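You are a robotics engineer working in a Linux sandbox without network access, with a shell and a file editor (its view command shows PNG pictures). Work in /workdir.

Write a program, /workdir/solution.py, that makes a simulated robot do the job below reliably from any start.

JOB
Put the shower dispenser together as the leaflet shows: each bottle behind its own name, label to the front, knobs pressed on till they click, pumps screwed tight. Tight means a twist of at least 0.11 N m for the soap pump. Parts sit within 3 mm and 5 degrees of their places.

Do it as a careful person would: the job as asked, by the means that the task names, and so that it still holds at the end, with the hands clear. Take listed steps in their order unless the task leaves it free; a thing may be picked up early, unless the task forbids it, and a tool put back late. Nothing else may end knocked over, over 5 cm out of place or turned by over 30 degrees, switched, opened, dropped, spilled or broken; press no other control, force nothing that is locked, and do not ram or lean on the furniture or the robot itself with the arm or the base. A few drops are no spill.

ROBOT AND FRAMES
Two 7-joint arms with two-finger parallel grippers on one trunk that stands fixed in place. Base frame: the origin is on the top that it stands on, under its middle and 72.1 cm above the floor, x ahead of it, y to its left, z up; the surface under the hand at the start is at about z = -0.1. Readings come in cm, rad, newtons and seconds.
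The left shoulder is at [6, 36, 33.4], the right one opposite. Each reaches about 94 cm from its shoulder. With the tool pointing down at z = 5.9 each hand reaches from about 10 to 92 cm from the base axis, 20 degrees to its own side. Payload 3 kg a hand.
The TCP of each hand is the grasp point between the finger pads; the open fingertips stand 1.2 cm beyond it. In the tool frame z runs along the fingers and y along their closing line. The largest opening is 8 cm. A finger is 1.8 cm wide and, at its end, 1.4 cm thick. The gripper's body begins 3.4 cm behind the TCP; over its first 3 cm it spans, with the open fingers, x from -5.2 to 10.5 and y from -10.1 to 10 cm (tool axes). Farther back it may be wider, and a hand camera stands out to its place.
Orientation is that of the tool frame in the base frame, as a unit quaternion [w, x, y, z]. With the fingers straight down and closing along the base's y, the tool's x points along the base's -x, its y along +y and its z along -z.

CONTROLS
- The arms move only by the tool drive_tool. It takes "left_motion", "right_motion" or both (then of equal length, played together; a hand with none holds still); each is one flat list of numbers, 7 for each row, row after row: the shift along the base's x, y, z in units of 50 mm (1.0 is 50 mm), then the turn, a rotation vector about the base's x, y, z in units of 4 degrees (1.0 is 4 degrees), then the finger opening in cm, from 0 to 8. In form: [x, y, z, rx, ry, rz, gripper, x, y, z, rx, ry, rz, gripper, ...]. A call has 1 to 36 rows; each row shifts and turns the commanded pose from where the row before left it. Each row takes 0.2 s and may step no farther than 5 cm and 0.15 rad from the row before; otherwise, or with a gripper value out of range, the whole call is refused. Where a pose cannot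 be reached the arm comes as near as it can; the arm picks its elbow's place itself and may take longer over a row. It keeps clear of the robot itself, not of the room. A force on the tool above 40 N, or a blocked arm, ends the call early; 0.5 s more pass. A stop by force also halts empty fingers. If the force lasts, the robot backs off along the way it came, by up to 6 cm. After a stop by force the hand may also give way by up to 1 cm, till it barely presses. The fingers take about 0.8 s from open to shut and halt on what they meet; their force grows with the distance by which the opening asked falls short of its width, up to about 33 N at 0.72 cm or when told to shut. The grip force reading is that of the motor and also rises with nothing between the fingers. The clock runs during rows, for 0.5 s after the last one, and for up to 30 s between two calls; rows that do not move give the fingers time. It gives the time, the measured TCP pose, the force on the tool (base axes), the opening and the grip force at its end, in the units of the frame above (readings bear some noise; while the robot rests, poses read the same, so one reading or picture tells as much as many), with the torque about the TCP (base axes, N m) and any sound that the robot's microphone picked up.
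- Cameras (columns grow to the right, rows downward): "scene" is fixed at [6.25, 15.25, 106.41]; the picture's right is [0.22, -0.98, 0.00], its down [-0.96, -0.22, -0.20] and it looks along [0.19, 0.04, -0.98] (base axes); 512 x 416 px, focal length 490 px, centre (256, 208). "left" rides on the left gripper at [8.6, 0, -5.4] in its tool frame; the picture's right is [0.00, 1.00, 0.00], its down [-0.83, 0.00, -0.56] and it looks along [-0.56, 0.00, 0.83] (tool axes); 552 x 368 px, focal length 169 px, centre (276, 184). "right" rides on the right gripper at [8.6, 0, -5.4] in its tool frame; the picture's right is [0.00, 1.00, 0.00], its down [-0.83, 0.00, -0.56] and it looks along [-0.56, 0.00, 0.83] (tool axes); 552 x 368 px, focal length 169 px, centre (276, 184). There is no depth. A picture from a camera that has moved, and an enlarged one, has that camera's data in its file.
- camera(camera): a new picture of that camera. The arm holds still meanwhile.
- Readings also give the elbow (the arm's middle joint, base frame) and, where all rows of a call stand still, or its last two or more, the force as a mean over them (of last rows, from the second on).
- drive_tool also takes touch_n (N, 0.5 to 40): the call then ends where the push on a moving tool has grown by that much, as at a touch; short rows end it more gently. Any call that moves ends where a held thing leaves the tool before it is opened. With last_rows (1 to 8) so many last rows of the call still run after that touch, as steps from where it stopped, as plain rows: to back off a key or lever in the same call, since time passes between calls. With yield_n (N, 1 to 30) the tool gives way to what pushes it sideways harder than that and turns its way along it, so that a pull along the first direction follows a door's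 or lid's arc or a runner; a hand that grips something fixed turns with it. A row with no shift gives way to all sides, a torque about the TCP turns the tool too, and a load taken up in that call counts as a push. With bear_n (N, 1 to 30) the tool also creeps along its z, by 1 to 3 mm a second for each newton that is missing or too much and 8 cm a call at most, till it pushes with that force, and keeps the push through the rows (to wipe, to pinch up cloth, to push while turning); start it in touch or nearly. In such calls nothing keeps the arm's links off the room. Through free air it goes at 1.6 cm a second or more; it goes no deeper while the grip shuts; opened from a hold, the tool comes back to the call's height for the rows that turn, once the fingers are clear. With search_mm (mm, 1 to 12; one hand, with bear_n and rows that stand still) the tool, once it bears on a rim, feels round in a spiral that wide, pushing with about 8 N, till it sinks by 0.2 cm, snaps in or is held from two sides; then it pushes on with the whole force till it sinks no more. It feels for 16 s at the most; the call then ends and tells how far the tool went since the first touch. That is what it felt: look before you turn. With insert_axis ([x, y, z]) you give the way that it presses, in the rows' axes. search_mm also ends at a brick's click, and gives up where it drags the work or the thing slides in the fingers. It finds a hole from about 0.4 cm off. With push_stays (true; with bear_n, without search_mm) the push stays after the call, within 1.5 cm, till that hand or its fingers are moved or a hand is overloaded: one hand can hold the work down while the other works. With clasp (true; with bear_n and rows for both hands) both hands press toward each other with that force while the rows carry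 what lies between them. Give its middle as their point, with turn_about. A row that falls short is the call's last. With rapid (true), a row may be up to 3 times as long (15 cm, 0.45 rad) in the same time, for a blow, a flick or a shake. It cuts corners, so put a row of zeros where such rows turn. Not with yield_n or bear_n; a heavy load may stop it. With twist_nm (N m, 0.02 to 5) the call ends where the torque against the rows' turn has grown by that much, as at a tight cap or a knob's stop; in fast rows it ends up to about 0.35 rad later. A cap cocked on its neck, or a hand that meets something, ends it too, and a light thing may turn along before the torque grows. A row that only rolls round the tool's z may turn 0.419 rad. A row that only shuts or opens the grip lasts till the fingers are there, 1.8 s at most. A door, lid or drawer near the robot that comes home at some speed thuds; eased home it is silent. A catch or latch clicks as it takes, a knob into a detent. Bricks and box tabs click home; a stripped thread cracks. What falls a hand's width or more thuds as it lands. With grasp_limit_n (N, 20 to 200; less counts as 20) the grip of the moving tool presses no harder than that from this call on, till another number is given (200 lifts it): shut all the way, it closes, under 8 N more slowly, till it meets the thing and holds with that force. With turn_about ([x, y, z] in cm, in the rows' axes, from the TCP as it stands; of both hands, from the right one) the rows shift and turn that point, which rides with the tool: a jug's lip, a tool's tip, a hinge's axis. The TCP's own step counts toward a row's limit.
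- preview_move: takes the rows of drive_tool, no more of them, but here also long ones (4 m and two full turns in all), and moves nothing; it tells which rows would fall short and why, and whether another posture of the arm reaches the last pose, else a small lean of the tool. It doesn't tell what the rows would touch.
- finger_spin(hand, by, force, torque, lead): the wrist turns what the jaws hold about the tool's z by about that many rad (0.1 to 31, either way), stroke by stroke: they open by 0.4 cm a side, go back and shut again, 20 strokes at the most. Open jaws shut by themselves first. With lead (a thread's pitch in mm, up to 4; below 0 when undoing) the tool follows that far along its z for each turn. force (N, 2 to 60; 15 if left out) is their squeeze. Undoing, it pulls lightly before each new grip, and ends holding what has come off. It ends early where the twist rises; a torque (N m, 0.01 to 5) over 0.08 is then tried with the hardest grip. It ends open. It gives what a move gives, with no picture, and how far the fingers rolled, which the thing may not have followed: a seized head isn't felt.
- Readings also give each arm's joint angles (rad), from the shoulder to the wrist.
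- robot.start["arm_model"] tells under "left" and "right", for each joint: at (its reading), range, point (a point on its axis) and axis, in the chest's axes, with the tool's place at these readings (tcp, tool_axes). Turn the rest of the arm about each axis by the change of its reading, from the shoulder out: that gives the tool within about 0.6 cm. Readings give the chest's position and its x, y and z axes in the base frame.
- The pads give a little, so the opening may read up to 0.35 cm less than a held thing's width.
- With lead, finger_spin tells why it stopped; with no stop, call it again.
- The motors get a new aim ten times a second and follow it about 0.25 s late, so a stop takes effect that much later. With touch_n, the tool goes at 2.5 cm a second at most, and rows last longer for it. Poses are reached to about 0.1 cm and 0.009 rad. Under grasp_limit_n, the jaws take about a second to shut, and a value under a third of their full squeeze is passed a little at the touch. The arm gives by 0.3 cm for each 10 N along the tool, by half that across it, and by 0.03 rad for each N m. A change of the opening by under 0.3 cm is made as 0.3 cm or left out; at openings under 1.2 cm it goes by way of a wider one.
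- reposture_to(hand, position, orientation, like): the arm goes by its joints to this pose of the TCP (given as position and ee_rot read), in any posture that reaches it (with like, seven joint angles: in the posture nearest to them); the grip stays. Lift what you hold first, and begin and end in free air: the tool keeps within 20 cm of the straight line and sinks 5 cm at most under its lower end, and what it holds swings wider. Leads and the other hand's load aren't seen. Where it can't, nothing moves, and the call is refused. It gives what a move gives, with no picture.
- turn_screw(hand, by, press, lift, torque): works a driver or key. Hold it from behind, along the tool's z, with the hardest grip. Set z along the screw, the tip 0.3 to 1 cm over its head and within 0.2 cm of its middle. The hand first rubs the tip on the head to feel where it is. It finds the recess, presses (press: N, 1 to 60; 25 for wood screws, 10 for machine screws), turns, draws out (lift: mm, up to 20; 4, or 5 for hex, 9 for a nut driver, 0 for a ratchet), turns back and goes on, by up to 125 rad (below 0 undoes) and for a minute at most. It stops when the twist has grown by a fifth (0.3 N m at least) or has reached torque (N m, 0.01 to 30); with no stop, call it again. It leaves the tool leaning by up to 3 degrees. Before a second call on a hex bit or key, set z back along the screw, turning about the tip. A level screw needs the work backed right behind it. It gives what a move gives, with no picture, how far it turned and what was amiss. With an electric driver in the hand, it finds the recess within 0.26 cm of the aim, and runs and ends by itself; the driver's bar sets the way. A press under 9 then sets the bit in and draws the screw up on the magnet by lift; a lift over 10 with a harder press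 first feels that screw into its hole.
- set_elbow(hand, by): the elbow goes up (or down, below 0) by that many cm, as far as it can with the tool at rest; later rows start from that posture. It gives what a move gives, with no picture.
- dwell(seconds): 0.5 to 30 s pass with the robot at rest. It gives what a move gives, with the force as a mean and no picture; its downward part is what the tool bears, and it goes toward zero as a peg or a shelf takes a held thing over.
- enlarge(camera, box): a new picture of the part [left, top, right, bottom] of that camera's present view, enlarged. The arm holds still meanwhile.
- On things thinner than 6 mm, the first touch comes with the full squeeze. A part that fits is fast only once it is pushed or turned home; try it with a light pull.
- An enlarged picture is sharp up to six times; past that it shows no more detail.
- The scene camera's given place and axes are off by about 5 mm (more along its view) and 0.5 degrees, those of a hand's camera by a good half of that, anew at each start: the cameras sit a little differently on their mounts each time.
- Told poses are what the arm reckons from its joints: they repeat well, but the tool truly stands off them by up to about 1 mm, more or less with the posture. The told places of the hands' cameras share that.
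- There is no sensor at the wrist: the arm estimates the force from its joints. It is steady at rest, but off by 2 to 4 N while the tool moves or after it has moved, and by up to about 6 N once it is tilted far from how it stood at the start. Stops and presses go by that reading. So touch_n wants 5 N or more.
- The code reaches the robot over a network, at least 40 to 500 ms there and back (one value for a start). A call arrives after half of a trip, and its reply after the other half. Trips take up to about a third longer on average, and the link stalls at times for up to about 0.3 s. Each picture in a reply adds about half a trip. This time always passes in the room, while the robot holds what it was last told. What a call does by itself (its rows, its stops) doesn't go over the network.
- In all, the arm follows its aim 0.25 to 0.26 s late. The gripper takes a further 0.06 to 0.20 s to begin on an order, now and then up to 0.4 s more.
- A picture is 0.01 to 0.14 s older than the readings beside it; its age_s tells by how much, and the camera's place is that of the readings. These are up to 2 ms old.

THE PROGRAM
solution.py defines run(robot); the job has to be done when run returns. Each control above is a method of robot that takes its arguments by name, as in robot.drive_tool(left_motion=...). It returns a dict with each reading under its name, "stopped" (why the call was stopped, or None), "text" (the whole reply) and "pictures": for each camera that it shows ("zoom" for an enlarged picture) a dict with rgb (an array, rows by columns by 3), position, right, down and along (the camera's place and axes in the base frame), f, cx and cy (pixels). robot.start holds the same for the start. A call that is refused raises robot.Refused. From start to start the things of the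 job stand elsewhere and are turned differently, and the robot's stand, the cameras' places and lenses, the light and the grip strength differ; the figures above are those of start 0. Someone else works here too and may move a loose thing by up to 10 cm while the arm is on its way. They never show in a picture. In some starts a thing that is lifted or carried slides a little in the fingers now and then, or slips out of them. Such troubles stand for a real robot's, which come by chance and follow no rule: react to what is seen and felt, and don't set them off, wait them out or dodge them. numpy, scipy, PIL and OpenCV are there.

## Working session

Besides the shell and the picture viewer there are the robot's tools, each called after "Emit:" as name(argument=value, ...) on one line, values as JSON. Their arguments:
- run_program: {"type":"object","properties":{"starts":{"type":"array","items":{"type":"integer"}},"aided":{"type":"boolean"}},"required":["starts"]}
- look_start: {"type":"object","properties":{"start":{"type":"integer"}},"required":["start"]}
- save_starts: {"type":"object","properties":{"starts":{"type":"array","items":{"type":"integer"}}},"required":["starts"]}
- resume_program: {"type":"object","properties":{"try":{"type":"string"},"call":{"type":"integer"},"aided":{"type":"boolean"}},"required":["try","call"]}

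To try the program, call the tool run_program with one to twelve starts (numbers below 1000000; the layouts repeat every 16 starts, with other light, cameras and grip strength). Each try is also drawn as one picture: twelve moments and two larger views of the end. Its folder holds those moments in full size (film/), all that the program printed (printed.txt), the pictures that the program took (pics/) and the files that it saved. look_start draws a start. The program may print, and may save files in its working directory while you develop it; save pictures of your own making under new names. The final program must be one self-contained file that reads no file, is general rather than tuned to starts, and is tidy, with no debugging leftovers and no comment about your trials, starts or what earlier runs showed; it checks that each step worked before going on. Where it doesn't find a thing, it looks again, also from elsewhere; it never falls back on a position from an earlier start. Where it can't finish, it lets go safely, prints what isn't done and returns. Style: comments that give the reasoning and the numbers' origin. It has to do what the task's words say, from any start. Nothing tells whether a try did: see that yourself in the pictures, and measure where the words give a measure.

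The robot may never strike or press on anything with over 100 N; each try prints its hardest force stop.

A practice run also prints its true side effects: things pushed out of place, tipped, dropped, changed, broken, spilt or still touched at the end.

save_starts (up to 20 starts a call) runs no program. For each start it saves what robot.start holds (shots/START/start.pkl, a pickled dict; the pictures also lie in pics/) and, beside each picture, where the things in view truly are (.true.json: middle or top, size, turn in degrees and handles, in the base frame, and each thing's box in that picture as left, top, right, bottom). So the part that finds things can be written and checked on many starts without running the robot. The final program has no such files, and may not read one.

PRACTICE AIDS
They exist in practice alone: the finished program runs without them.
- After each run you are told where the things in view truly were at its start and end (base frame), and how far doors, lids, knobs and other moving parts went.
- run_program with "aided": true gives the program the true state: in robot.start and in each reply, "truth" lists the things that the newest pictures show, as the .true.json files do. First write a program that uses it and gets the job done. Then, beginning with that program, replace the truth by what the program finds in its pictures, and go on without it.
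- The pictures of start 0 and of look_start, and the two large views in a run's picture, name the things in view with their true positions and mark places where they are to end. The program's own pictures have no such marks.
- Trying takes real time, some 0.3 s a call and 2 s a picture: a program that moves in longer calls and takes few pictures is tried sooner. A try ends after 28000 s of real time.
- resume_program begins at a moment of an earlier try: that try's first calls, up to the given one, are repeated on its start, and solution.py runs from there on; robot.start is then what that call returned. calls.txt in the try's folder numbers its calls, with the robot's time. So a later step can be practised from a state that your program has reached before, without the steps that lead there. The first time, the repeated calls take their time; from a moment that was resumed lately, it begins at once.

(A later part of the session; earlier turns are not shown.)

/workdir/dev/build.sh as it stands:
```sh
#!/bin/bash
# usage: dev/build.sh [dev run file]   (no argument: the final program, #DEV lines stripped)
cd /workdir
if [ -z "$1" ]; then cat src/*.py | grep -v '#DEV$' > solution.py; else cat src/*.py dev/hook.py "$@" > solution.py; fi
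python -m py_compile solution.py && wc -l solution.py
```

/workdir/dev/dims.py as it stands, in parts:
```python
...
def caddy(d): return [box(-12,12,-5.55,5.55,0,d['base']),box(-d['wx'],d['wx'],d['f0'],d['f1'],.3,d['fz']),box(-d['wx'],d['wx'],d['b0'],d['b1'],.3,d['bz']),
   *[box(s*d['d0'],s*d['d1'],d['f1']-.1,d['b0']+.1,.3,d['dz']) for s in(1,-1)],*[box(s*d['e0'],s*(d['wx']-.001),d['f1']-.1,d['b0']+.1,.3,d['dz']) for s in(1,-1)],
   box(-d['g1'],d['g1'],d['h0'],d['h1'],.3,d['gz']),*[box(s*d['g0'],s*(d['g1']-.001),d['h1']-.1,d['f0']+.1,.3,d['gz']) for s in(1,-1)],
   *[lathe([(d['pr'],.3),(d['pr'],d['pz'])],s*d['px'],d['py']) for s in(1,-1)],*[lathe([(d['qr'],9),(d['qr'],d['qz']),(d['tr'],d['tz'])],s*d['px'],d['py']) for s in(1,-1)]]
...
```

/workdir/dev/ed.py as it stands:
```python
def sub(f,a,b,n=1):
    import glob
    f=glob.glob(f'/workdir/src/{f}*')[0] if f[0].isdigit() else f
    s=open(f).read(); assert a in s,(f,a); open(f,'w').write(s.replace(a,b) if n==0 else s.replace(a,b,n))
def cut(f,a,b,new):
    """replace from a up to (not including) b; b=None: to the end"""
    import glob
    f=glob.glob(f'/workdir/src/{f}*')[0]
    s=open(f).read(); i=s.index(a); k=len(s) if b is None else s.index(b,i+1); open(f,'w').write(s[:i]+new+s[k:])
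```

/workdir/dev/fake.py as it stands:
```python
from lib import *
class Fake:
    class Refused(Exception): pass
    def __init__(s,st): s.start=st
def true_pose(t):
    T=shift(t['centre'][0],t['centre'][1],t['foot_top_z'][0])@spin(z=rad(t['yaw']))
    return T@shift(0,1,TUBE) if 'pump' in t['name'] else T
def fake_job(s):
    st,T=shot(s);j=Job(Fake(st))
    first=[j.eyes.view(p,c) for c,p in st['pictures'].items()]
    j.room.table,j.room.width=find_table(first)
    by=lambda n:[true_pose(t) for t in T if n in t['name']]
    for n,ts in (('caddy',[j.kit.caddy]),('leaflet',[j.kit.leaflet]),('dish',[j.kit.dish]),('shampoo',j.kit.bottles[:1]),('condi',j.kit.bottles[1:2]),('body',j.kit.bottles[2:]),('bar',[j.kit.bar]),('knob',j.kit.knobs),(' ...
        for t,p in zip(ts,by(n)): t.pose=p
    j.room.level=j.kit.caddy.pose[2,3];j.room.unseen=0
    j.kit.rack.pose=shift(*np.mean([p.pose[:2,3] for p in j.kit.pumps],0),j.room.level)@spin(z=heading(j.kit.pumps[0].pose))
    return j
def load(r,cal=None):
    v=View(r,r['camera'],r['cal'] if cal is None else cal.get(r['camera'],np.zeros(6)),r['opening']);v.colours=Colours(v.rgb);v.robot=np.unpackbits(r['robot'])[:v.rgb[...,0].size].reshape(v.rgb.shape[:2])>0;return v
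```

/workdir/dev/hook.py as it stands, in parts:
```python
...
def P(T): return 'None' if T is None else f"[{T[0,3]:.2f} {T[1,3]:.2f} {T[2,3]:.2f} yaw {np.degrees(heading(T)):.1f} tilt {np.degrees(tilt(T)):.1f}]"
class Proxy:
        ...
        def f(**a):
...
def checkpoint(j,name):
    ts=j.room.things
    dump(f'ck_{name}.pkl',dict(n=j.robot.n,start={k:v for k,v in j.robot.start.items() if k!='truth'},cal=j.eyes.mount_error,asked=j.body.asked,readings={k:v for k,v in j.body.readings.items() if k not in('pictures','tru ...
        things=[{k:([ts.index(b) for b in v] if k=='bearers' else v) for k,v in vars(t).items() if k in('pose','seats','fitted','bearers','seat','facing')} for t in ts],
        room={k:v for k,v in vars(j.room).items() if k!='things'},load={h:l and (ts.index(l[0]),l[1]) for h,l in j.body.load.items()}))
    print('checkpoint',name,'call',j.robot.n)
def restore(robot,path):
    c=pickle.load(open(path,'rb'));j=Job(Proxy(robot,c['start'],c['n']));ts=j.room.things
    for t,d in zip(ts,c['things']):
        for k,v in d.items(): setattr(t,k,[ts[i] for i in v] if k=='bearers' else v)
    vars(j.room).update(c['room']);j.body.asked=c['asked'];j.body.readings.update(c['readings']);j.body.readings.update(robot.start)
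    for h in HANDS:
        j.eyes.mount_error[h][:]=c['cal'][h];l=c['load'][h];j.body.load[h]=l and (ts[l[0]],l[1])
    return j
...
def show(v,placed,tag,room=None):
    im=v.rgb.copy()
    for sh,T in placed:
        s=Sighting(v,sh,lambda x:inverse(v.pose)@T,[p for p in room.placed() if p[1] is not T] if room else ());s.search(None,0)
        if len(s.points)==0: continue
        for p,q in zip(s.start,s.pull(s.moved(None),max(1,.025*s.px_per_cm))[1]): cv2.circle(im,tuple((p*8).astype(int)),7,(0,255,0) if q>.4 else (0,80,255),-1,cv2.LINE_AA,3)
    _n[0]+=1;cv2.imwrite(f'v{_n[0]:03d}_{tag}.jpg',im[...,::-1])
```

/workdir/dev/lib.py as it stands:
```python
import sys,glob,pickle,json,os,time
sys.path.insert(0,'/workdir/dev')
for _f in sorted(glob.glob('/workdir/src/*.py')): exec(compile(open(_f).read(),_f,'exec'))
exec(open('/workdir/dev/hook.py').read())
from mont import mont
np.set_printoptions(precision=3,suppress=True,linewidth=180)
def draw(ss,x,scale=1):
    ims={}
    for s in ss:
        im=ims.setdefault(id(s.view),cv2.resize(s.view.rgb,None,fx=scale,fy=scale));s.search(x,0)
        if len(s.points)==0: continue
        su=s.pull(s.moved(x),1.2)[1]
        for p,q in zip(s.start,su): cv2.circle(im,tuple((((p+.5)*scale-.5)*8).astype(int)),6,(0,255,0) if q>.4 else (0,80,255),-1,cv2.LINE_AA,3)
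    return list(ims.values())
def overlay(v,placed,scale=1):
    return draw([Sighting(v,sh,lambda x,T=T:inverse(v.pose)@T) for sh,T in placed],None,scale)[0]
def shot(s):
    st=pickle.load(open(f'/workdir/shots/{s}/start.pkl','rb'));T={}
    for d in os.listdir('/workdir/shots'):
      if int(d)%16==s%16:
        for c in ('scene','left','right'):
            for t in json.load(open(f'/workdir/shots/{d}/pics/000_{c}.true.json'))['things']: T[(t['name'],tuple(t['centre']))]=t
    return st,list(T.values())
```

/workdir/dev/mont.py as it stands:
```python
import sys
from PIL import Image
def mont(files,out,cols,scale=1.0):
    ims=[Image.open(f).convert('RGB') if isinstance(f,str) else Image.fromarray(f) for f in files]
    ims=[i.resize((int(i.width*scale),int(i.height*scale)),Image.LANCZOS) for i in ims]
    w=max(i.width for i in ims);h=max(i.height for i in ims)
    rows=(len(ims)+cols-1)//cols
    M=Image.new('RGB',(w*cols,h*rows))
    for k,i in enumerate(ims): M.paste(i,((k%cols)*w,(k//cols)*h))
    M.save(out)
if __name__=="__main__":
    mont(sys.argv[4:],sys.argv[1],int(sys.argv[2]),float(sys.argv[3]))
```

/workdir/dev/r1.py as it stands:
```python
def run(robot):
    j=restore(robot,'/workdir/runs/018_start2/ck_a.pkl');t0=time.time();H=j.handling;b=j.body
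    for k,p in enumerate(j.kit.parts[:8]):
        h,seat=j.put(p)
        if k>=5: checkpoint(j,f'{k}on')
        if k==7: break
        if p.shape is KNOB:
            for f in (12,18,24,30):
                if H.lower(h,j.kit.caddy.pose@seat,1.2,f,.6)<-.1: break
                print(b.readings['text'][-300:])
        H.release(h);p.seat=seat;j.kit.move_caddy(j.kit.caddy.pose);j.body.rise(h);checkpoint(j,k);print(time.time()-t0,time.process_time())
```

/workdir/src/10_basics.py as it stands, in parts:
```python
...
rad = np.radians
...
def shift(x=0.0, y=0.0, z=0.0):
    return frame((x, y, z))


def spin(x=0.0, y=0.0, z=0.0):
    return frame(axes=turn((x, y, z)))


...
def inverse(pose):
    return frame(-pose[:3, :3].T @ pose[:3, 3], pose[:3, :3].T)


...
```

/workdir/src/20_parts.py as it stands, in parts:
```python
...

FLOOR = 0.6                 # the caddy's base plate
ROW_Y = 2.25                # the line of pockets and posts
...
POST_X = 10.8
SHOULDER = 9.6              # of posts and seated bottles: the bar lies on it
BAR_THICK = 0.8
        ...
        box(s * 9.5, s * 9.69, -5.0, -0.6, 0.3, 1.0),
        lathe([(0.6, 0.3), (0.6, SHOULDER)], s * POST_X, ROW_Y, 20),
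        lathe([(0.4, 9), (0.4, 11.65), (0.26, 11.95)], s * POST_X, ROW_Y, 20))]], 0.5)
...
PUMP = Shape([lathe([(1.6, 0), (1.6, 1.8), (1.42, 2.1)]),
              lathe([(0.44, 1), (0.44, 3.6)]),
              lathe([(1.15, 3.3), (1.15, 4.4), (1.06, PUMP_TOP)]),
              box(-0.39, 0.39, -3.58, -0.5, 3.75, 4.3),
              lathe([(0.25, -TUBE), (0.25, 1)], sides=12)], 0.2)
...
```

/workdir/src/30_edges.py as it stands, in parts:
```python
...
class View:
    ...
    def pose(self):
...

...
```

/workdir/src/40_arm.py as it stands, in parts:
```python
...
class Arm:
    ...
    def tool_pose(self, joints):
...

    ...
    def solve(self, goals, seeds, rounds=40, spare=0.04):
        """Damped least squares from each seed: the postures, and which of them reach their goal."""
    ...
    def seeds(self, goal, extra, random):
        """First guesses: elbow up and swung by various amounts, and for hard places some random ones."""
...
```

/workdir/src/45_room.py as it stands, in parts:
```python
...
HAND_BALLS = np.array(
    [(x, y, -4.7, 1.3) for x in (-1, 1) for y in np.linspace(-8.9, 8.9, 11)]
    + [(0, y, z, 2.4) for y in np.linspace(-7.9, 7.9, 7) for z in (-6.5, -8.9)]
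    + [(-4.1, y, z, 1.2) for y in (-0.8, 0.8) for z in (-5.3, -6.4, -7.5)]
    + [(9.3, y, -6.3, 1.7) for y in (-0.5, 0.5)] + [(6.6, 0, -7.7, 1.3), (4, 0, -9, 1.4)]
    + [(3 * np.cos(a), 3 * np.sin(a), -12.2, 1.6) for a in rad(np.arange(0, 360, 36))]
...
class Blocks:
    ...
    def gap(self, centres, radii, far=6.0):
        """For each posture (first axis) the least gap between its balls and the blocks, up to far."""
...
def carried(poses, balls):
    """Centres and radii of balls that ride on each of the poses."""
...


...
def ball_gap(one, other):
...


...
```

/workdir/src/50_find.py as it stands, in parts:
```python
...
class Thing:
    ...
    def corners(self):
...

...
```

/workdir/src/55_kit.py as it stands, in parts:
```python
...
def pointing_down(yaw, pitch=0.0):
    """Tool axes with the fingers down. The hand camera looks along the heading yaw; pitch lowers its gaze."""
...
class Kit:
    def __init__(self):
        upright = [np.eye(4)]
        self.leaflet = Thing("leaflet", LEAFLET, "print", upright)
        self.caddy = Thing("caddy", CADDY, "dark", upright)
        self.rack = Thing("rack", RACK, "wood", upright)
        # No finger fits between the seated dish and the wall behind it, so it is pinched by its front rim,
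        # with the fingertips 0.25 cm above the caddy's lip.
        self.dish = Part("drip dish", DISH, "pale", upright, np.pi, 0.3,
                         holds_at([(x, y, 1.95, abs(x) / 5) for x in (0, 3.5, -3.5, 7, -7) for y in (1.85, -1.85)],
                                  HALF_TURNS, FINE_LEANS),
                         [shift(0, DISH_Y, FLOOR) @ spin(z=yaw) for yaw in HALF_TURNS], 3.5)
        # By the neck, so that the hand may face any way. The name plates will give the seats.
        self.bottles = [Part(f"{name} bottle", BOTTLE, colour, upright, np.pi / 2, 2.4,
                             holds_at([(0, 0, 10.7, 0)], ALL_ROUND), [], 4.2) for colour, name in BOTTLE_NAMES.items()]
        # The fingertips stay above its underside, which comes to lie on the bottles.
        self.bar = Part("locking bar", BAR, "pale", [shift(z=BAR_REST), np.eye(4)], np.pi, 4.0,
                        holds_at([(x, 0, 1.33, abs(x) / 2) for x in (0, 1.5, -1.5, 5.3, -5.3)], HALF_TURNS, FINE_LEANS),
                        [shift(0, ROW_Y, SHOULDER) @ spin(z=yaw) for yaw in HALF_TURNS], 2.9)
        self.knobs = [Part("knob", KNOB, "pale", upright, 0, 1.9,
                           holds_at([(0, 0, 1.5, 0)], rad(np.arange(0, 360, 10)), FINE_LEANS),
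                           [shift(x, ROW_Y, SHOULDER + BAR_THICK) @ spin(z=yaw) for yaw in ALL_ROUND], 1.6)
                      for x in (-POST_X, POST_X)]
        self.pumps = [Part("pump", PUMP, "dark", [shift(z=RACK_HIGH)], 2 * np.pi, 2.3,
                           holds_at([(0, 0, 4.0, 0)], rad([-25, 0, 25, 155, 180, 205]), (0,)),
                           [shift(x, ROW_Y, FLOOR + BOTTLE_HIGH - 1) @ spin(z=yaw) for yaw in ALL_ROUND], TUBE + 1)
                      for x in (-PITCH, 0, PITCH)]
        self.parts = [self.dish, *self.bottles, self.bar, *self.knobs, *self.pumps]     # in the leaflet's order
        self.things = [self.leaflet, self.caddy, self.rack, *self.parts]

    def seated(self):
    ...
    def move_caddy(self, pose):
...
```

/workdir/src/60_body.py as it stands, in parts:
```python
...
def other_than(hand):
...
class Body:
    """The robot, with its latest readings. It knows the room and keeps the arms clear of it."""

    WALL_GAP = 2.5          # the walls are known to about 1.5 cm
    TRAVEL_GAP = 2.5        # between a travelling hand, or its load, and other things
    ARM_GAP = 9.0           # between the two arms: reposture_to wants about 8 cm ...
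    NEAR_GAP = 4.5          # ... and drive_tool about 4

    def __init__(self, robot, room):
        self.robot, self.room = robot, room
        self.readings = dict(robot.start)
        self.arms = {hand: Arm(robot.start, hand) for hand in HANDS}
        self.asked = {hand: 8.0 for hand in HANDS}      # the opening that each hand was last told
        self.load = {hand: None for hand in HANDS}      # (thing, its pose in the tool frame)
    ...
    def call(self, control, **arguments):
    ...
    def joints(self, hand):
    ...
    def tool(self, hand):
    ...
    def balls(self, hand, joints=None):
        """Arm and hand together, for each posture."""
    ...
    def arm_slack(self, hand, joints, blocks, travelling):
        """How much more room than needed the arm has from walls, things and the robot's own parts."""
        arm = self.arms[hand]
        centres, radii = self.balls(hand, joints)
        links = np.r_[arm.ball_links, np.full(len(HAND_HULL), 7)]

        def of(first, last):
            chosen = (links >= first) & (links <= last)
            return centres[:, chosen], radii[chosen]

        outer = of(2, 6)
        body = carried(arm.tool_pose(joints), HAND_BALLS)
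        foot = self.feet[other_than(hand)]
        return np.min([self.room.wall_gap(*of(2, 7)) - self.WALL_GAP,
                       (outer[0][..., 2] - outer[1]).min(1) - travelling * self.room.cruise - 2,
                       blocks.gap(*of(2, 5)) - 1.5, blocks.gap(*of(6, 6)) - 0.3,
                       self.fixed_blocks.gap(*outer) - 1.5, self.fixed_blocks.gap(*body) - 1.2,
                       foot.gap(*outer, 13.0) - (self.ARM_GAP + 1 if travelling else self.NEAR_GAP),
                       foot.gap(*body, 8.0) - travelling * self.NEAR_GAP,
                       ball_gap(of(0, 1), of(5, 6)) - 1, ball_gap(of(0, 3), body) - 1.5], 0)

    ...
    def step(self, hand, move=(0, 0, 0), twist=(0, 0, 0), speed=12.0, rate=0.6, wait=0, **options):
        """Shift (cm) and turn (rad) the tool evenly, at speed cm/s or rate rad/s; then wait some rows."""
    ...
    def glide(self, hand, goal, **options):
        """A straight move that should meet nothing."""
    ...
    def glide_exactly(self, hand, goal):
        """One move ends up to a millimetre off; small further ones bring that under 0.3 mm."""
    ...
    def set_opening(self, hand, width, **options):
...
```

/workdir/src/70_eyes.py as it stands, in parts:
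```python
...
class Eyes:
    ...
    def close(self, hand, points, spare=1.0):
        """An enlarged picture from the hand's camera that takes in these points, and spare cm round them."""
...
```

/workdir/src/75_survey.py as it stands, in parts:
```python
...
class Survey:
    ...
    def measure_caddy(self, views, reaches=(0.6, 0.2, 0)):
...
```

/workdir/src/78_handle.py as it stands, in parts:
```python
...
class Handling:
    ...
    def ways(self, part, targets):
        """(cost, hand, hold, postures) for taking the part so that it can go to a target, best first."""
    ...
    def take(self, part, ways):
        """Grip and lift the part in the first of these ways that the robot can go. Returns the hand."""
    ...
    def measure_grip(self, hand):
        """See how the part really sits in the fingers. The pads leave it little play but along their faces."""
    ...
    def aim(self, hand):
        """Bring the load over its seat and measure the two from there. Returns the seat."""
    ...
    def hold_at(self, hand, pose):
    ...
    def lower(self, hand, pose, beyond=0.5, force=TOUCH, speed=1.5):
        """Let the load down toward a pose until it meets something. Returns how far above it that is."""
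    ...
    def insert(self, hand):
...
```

View /tmp/m.png

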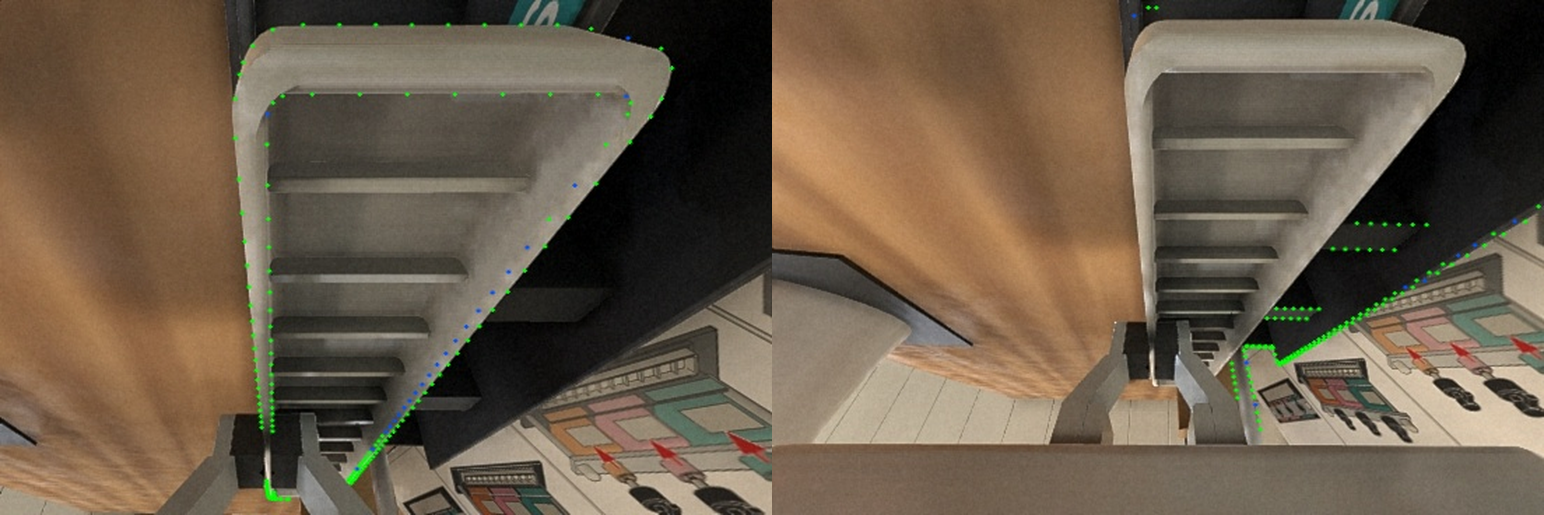

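View /workdir/runs/019_start2/film.png

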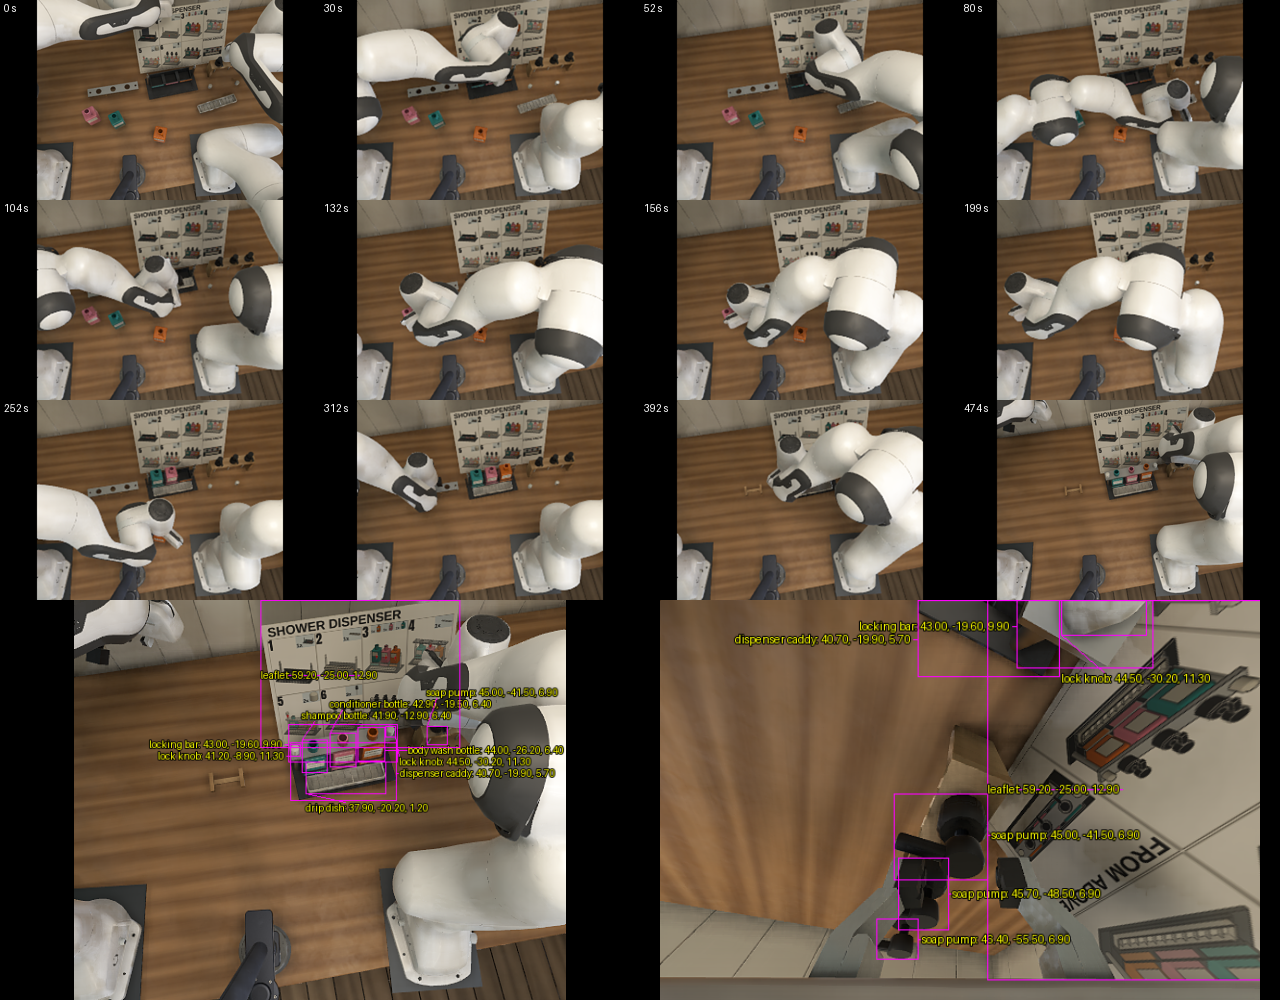

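```bash
cd /workdir
grep -n -A3 -B2 REFUSED runs/019_start2/trace.txt | tail -7 | cut -c1-250
cat > /tmp/t.py <<'E'
import sys; sys.path.insert(0,'/workdir/dev')
from fake import *
j=fake_job(2);b=j.body
R=b.arms['right'];L=b.arms['left']
def rq(p):
    T=shift(*p)@spin(z=np.arctan2(p[1]+36,p[0]-6))@pointing_down(0)
    return R.solve(T,R.seeds(T,0,b.random))[0][0]
def rep(q,r,tag):
    q=np.array(q);c,ra=b.balls('left',q);o=b.balls('right',rq(r))
    d=np.linalg.norm(c[0][:,None]-o[0][0],axis=2)-ra[:,None]-o[1]
    i,k=np.unravel_index(d.argmin(),d.shape)
    body=carried(L.tool_pose(q),HAND_BALLS);f=b.feet['right']
    print(tag,L.tool_pose(q)[0,:3,3],'gap',d.min().round(1),i,k,'arm only',d[:25].min().round(1),np.unravel_index(d[:25].argmin(),d[:25].shape),'handballs',ball_gap(body,o).round(1),'foot body',f.gap(*body,20.).round(1),'foot arm',f.gap(c[:,:25],ra[:25],30.).round(1))
rep([1.24,.75,.03,1.3,0,1.1,-.16],(54.85,-53.77,34),'no')
rep([1.25,.86,0,1.13,0,1.15,-3.2],(54.85,-53.77,48),'no')
rep([1.18,.7,.08,1.51,.03,.51,-.21],(58,-36,48),'no')
rep([1.25,.9,.01,1.09,.01,.99,-.06],(54.85,-53.77,48),'no')
import re
for run,n,r in (('019_start2',50,(54.85,-53.77,48)),('018_start2',41,(45.45,-50.36,48))):
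    for l in open(f'runs/{run}/calls.txt'):
        if 'reposture' in l and ('32.9' in l or '30.8' in l): print(l[:400])
E
python /tmp/t.py
```

```text
--
195-234 397.5 reposture_to {'hand': 'right', 'position': [54.85, -53.78, 48.0]} -> [54.82, -53.85, 48.0] F [1.8, 1.3, 0.1] M [-0.11, 0.38, -0.04] w 2.58 0.1 
196-235 399.9 reposture_to {'hand': 'left', 'position': [45.32, 6.38, 51.02]} -> [45.3, 6.26, 51.04] F [-1.1, 0.5, -2.7] M [-0.1, 0.01, 0.0] w 4.74 0.1 
197:236 reposture_to REFUSED it found no way there; nothing moved {'hand': 'left', 'position': [38.34, -38.4, 18.51], 'like': [1.41, 0.94, -0.3, 1.14, -0.2, 0.88, 1.2], 'orientation': [0.22, 0.08, 0.97, -0.02]}
198-237 403.2 reposture_to {'hand': 'left', 'position': [38.34, -38.4, 18.51]} -> [38.29, -38.37, 18.43] F [0.4, 0.0, -0.4] M [-0.06, 0.18, 0.16] w 4.74 0.0 
199-238 None preview_move {'left_motion': ([0.05, -0.03, 0.08, -0.21, 0.03, -0.14], 16, 4.7)} -> None F None M None w None None every row is in reach
200-239 404.5 drive_tool {'left_motion': ([0.0, 0.0, 0.0, 0.0, 0.0, 0.0], 1, 3.3)} -> [38.35, -38.44, 18.49] F [-0.3, -0.5, -1.5] M [0.0, 0.1, 0.15] w 3.34 0.1 
no [ 28.236 -34.656  19.775] gap 5.7 25 2 arm only 6.8 (np.int64(21), np.int64(3)) handballs [5.9] foot body [5.9] foot arm [10.1]
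no [ 30.146 -36.665  18.999] gap 7.5 21 3 arm only 7.5 (np.int64(21), np.int64(3)) handballs [7.7] foot body [7.9] foot arm [10.3]
no [ 30.846 -38.909  20.843] gap 8.0 25 1 arm only 8.9 (np.int64(21), np.int64(3)) handballs [8.2] foot body [7.8] foot arm [11.6]
no [ 30.618 -40.454  19.49 ] gap 7.0 21 3 arm only 7.0 (np.int64(21), np.int64(3)) handballs [8.6] foot body [8.8] foot arm [9.8]
```

```bash
cd /workdir && python - <<'E'
import sys; sys.path.insert(0,'dev')
from ed import *
sub('20','FLOOR = 0.6                 # the caddy\'s base plate','FLOOR = 0.8                 # of the caddy\'s pockets')
sub('20','SHOULDER = 9.6              # of posts and seated bottles: the bar lies on it','SHOULDER = 9.8              # of the seated bottles: the bar lies on it')
sub('20','(0.6, SHOULDER)','(0.6, 9.7)')
sub('55','rad([-25, 0, 25, 155, 180, 205])','rad([65, 90, 115, -65, -90, -115])')
sub('55','(x, y, 1.95,','(x, y, 1.8,')
sub('55','fingertips 0.25 cm','fingertips 0.3 cm')
sub('60','''                       foot.gap(*outer, 13.0) - (self.ARM_GAP + 1 if travelling else self.NEAR_GAP),
''','''                       foot.gap(*outer, 13.0) - (self.ARM_GAP if travelling else self.NEAR_GAP),
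                       ball_gap(of(2, 7), shoulder) - travelling * self.ARM_GAP,
''')
sub('60','''        foot = self.feet[other_than(hand)]
''','''        foot = self.feet[other_than(hand)]
        shoulder = self.arms[other_than(hand)].shoulder[None, None], np.array([10.0])
''')
E
cat > dev/r1.py <<'E'
def run(robot):
    j=restore(robot,'/workdir/runs/019_start2/ck_6.pkl');t0=time.time();H=j.handling;b=j.body;k=j.kit
    for p in k.seated(): p.seat=shift(z=.2)@p.seat
    k.caddy.pose[2,3]=j.room.level;k.move_caddy(k.caddy.pose)
    p=k.pumps[0]
    h=H.take(p,H.ways(p,[k.caddy.pose@s for s in p.seats]))
    seat=H.aim(h);T=lambda:k.caddy.pose@seat
    H.hold_at(h,shift(z=p.entry+.4)@T());H.lower(h,shift(z=2)@T(),0,speed=2.5)
    H.measure_grip(h);j.survey.measure_caddy([j.eyes.close(h,k.caddy.corners(),1)])
    H.hold_at(h,shift(z=1.4)@T());checkpoint(j,'over');H.lower(h,T(),1.5,speed=1)
    checkpoint(j,'on')
    def st(tag):
        r=b.readings;print(tag,P(inverse(k.caddy.pose)@b.tool(h)@b.load[h][1]),r[h+'_ft_force'],r[h+'_ft_torque'],b.joints(h)[6],[l for l in r['text'].split('\n') if not l.startswith(('left_','right_','chest','t:','truth'))])
    st('on')
    for i in range(5):
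        r=b.call('finger_spin',hand=h,by=6.28,force=15,torque=.15,lead=3);st('spin')
        v=j.eyes.close(h,k.bottles[0].corners()+[0,0,4],2);show(v,[],'spin')
        if 'twist' in r['text']: break
E
dev/build.sh dev/r1.py
```

```text
1810 solution.py
```

Emit:
resume_program(try="019_start2", call=268, aided=true)

```text
start 2: the program ran to its end; ended at 643 s after 47 calls; force stops 0; side effects: sd pump0 is still touched; picture: runs/020_start2/film.png
truly, at the start (base frame, cm): dispenser caddy middle [40.7, -19.9, 5.7], turned -82.0 degrees; drip dish middle [29.3, -40.5, 0.4], turned -75.0 degrees; shampoo bottle middle [23.4, 5.8, 5.6], turned -66.0 degrees; conditioner bottle middle [26.1, 17.1, 5.6], turned -66.0 degrees; body wash bottle middle [15.9, -12.8, 5.6], turned -105.0 degrees; locking bar middle [39.6, 8.2, 1.0], turned -84.0 degrees; lock knob middle [38.3, -38.4, 0.7], turned -95.0 degrees; lock knob middle [39.3, -51.8, 0.7], turned -117.0 degrees; soap pump middle [44.9, -41.6, 6.9], turned -84.0 degrees; soap pump middle [45.7, -48.5, 6.9], turned -84.0 degrees; soap pump middle [46.4, -55.5, 6.9], turned -84.0 degrees; leaflet middle [59.2, -25.0, 12.9], turned -84.0 degrees
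truly, at the end (base frame, cm): dispenser caddy middle [40.7, -19.9, 5.7], turned -81.0 degrees; drip dish middle [37.9, -20.2, 1.2], turned -82.0 degrees; shampoo bottle middle [41.9, -13.0, 6.5], turned -81.0 degrees; conditioner bottle middle [43.0, -19.5, 6.4], turned -81.0 degrees; locking bar middle [42.9, -19.6, 9.9], turned -81.0 degrees; lock knob middle [44.5, -30.2, 11.3], turned -117.0 degrees; lock knob middle [41.3, -8.9, 11.4], turned -83.0 degrees; soap pump middle [41.1, -13.7, 9.1], turned -44.0 degrees; soap pump middle [45.7, -48.5, 6.9], turned -84.0 degrees; soap pump middle [46.4, -55.5, 6.9], turned -84.0 degrees; leaflet middle [59.2, -25.0, 12.9], turned -84.0 degrees
take pump right 0.14 [0.00 0.00 4.00 yaw -115.0 tilt 180.0] [-0.06 -0.02 -0.07  2.72 -0.    0.44  0.19]
   legs 2 drift [ 0.02  0.   -0.02 -0.    0.    0.01 -0.  ]
find pump 0.57 [45.91 -41.45 9.20 yaw -84.4 tilt 0.0]
   width 2.24
   grip [-0.02  0.01  0.05] [-0.19  0.54  0.84] 0.7
   legs 2 drift [-0.01 -0.    0.01 -0.    0.    0.   -0.01] [ 0.45 -0.27  0.13  2.57  0.04  0.83 -0.24]
   grip [-0.05 -0.03 -0.02] [ 0.03 -0.01 -0.45] 0.73
   caddy [0.06 0.04 0.05 yaw -0.1 tilt 0.0] 0.74
   lowered [0.00 0.02 0.05 yaw 0.1 tilt 0.2] [1.4 0.1 0.1] False
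   grip [0.01 0.03 0.  ] [-0.09  0.51  0.48] 0.73
   caddy [-0.03 -0.00 -0.04 yaw 0.0 tilt 0.0] 0.73
checkpoint over call 299
   lowered [0.04 0.05 -0.03 yaw -0.2 tilt 0.2] [2.2 0.4 1. ] True
checkpoint on call 300
on [-6.82 2.31 11.47 yaw 59.8 tilt 0.2] [2.2, 0.4, 1.0] [-0.05, 0.27, 0.01] -0.209 ["right joints allow a turn about the tool's z of: [2.269, -3.316]", "stopped in row 10 (right hand): the force on the tool changed by as much as was asked; the commanded pose now lies on the row's line, as far along as the tool got"]
spin [-6.78 2.28 11.25 yaw 59.8 tilt 0.4] [0.0, -0.1, -1.4] [0.0, 0.06, -0.06] -0.201 ['fingers rolled: 6.283', 'strokes: 4']
spin [-6.66 2.16 11.02 yaw 60.0 tilt 1.1] [2.8, 1.3, -0.9] [-0.19, 0.22, 0.0] -0.175 ['fingers rolled: 6.283', 'strokes: 4']
spin [-6.65 2.25 10.72 yaw 59.9 tilt 1.9] [2.0, 1.7, -0.9] [-0.25, 0.2, -0.19] -0.147 ['fingers rolled: 6.283', 'strokes: 4']
spin [-6.73 2.31 10.73 yaw 59.9 tilt 2.6] [1.3, 0.9, 0.9] [-0.08, -0.08, -0.02] -0.124 ['fingers rolled: 6.283', 'strokes: 4']
spin [-6.83 2.21 10.79 yaw 112.0 tilt 3.6] [2.2, 0.3, -0.1] [0.04, 0.31, -0.02] -1.025 ['heard: pop', 'fingers rolled: 2.234', 'strokes: 3', 'stopped: it has come off its thread and is still held']
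```

```bash
cd /workdir && R=runs/020_start2; tail -16 $R/trace.txt | cut -c1-250; python dev/mont.py /tmp/m.png 3 1 $R/v005* $R/v*spin*
```

```text
300 505.9 drive_tool {'right_motion': ([0.0, 0.0, -2.96, 0.0, 0.0, 0.0], 15, 0.0), 'touch_n': 7.0} -> [41.97, -12.78, 15.34] F [2.2, 0.4, 1.0] M [-0.05, 0.27, 0.01] w 2.24 32.5 stopped in row 10 (right hand): the force on the tool changed by as much 
301 534.4 finger_spin {'hand': 'right', 'by': 6.28, 'force': 15, 'torque': 0.15, 'lead': 3} -> [41.91, -12.83, 15.12] F [0.0, -0.1, -1.4] M [0.0, 0.06, -0.06] w 3.62 0.0 fingers rolled: 6.283 | strokes: 4
302 535.6 dwell {'seconds': 0.5} -> [41.91, -12.83, 15.12] F [0.0, -0.2, -1.4] M [0.01, 0.06, -0.06] w 3.62 0.0 
303 None enlarge {'camera': 'right', 'box': [102, 109, 457, 346]} -> None F None M None w None None 
304 564.8 finger_spin {'hand': 'right', 'by': 6.28, 'force': 15, 'torque': 0.15, 'lead': 3} -> [41.78, -12.9, 14.89] F [2.8, 1.3, -0.9] M [-0.19, 0.22, 0.0] w 3.62 0.1 fingers rolled: 6.283 | strokes: 4
305 566.0 dwell {'seconds': 0.5} -> [41.78, -12.9, 14.89] F [2.7, 1.3, -0.8] M [-0.18, 0.21, 0.0] w 3.62 0.0 
306 None enlarge {'camera': 'right', 'box': [99, 112, 461, 353]} -> None F None M None w None None 
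307 595.1 finger_spin {'hand': 'right', 'by': 6.28, 'force': 15, 'torque': 0.15, 'lead': 3} -> [41.81, -12.89, 14.59] F [2.0, 1.7, -0.9] M [-0.25, 0.2, -0.19] w 3.7 0.0 fingers rolled: 6.283 | strokes: 4
308 596.3 dwell {'seconds': 0.5} -> [41.81, -12.89, 14.59] F [2.0, 1.7, -0.9] M [-0.24, 0.2, -0.2] w 3.7 0.0 
309 None enlarge {'camera': 'right', 'box': [93, 112, 469, 363]} -> None F None M None w None None 
310 624.5 finger_spin {'hand': 'right', 'by': 6.28, 'force': 15, 'torque': 0.15, 'lead': 3} -> [41.81, -12.79, 14.6] F [1.3, 0.9, 0.9] M [-0.08, -0.08, -0.02] w 3.6 0.0 fingers rolled: 6.283 | strokes: 4
311 625.7 dwell {'seconds': 0.5} -> [41.81, -12.79, 14.6] F [1.3, 1.0, 1.0] M [-0.08, -0.07, -0.02] w 3.6 0.1 
312 None enlarge {'camera': 'right', 'box': [92, 110, 469, 362]} -> None F None M None w None None 
313 641.4 finger_spin {'hand': 'right', 'by': 6.28, 'force': 15, 'torque': 0.15, 'lead': 3} -> [41.67, -12.67, 14.66] F [2.2, 0.3, -0.1] M [0.04, 0.31, -0.02] w 2.32 19.4 heard: pop | fingers rolled: 2.234 | strokes: 3 | stopped: it has come off its 
314 642.6 dwell {'seconds': 0.5} -> [41.67, -12.66, 14.66] F [1.8, -0.4, -0.5] M [0.03, 0.36, -0.04] w 2.32 31.9 
315 None enlarge {'camera': 'right', 'box': [95, 122, 451, 359]} -> None F None M None w None None 
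```

View /tmp/m.png

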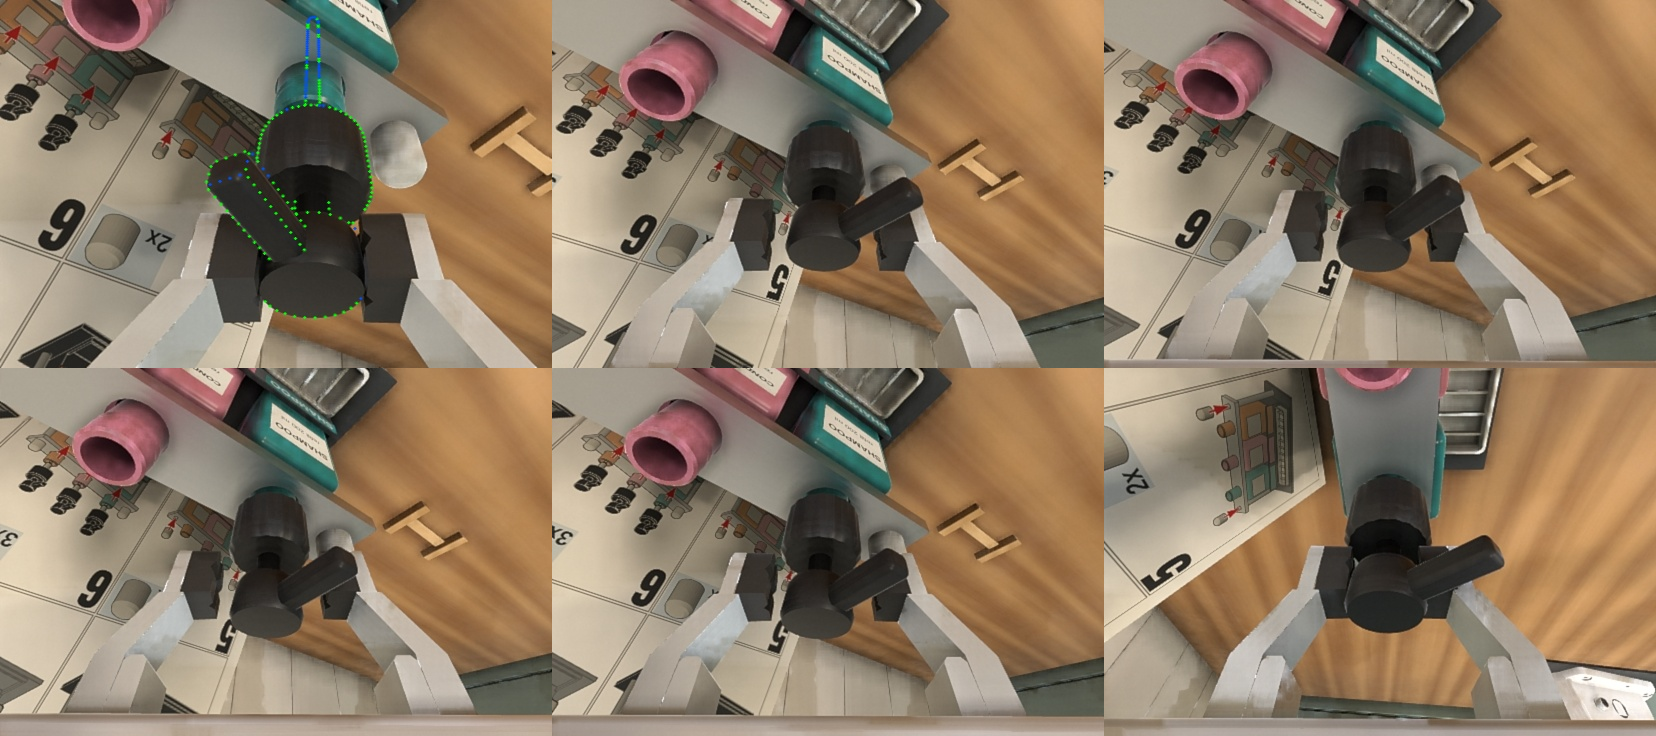

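```bash
cd /workdir
cat > dev/r1.py <<'E'
def run(robot):
    j=restore(robot,'/workdir/runs/020_start2/ck_on.pkl');t0=time.time();H=j.handling;b=j.body;k=j.kit
    p=k.pumps[0];h='right';A=b.arms[h];print(A.low,A.high,A.roll_sign)
    grip=b.load[h][1]
    def st(tag):
        r=b.readings;print(tag,P(inverse(k.caddy.pose)@b.tool(h)@grip),r[h+'_ft_force'],r[h+'_ft_torque'],b.joints(h)[6],[l[:150] for l in r['text'].split('\n') if not l.startswith(('left','right','chest','t:','truth'))])
    total=0
    for i in range(40):
        if b.joints(h)[6]>A.high[6]-.7:
            b.set_opening(h,3.7,wait=3);st('open');show(j.eyes.close(h,k.bottles[0].corners()+[0,0,4],2),[(PUMP,b.tool(h)@grip)],'spin')
            T=b.tool(h);b.step(h,(0,0,2.2));b.step(h,twist=(0,0,np.pi),rate=1.5);grip=spin(z=np.pi)@grip
            b.glide_exactly(h,shift(z=2.2)@T@spin(z=np.pi));b.glide(h,T@spin(z=np.pi),speed=2.5,touch_n=7.);b.set_opening(h,0,wait=3);st('regrip')
        r=b.step(h,twist=(0,0,-.5),rate=.6,twist_nm=.15,bear_n=5.);total+=.5;st(f'{total}')
        if r['stopped']: break
    checkpoint(j,'tight')
    b.set_opening(h,3.7,wait=3);st('open');show(j.eyes.close(h,k.bottles[0].corners()+[0,0,4],2),[(PUMP,b.tool(h)@grip)],'spin')
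E
dev/build.sh dev/r1.py
```

```text
1808 solution.py
```

Emit:
resume_program(try="020_start2", call=300, aided=true)

```text
start 2: the program ran to its end; ended at 513 s after 5 calls; force stops 0; side effects: none; picture: runs/021_start2/film.png
truly, at the start (base frame, cm): dispenser caddy middle [40.7, -19.9, 5.7], turned -82.0 degrees; drip dish middle [29.3, -40.5, 0.4], turned -75.0 degrees; shampoo bottle middle [23.4, 5.8, 5.6], turned -66.0 degrees; conditioner bottle middle [26.1, 17.1, 5.6], turned -66.0 degrees; body wash bottle middle [15.9, -12.8, 5.6], turned -105.0 degrees; locking bar middle [39.6, 8.2, 1.0], turned -84.0 degrees; lock knob middle [38.3, -38.4, 0.7], turned -95.0 degrees; lock knob middle [39.3, -51.8, 0.7], turned -117.0 degrees; soap pump middle [44.9, -41.6, 6.9], turned -84.0 degrees; soap pump middle [45.7, -48.5, 6.9], turned -84.0 degrees; soap pump middle [46.4, -55.5, 6.9], turned -84.0 degrees; leaflet middle [59.2, -25.0, 12.9], turned -84.0 degrees
truly, at the end (base frame, cm): dispenser caddy middle [40.7, -19.9, 5.7], turned -82.0 degrees; drip dish middle [37.9, -20.2, 1.2], turned -82.0 degrees; shampoo bottle middle [41.9, -12.9, 6.4], turned -82.0 degrees; conditioner bottle middle [43.0, -19.5, 6.4], turned -82.0 degrees; body wash bottle middle [44.0, -26.2, 6.4], turned -81.0 degrees; locking bar middle [43.0, -19.6, 9.9], turned -81.0 degrees; lock knob middle [44.5, -30.2, 11.3], turned -117.0 degrees; lock knob middle [41.3, -8.9, 11.3], turned -84.0 degrees; soap pump middle [41.1, -13.3, 9.0], turned -64.0 degrees; soap pump middle [45.7, -48.5, 6.9], turned -84.0 degrees; leaflet middle [59.2, -25.0, 12.9], turned -84.0 degrees
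[-2.86 -1.73 -2.86  0.1  -2.86 -0.58 -3.65] [2.86 1.73 2.86 3.04 2.86 3.12 2.08] 1.0
0.5 [-6.78 2.30 11.41 yaw 31.1 tilt 0.2] [-0.9, -2.1, 3.3] [0.22, 0.15, -0.13] 0.309 []
1.0 [-6.77 2.29 11.42 yaw 15.7 tilt 0.2] [0.5, -0.6, -0.5] [0.09, 0.11, -0.02] 0.592 ['stopped in row 4 (right hand): the torque grew by the amount asked; the commanded pose is now the measured one']
checkpoint tight call 302
open [-6.77 2.29 11.42 yaw 15.6 tilt 0.2] [0.4, -0.3, -1.1] [0.1, 0.09, -0.02] 0.592 []
```

```bash
cd /workdir && cat > dev/r1.py <<'E'
def run(robot):
    j=restore(robot,'/workdir/runs/020_start2/ck_on.pkl');t0=time.time();H=j.handling;b=j.body;k=j.kit
    p=k.pumps[0];h='right';A=b.arms[h]
    grip=b.load[h][1]
    def st(tag):
        r=b.readings;t=min((t for t in r['truth'] if 'pump' in t['name']),key=lambda t:abs(t['centre'][1]+13))
        print(tag,P(inverse(k.caddy.pose)@b.tool(h)@grip),r[h+'_ft_force'],r[h+'_ft_torque'][2],b.joints(h)[6],t['yaw'],t['foot_top_z'],[l[:60] for l in r['text'].split('\n') if not l.startswith(('left','right','chest','t:','truth'))])
        return t
    total=0;stops=0;print(st('a'))
    for i in range(45):
        if b.joints(h)[6]>A.high[6]-.6:
            b.set_opening(h,3.7,wait=3);st('open');show(j.eyes.close(h,k.bottles[0].corners()+[0,0,4],2),[(PUMP,b.tool(h)@grip)],'spin')
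            T=b.tool(h);b.step(h,(0,0,2.2));b.step(h,twist=(0,0,np.pi),rate=1.5);grip=spin(z=np.pi)@grip
            b.glide_exactly(h,shift(z=2.2)@T@spin(z=np.pi));b.glide(h,T@spin(z=np.pi),speed=2.5,touch_n=7.);b.set_opening(h,0,wait=3);st('regrip')
        r=b.step(h,twist=(0,0,-.35),rate=.4,twist_nm=.5,bear_n=5.);total+=.35;st(f'{total:.2f}')
        stops+=bool(r['stopped'])
        if stops>3: break
    b.set_opening(h,3.7,wait=3);st('open');show(j.eyes.close(h,k.bottles[0].corners()+[0,0,4],2),[(PUMP,b.tool(h)@grip)],'spin')
E
dev/build.sh dev/r1.py
```

```text
1810 solution.py
```

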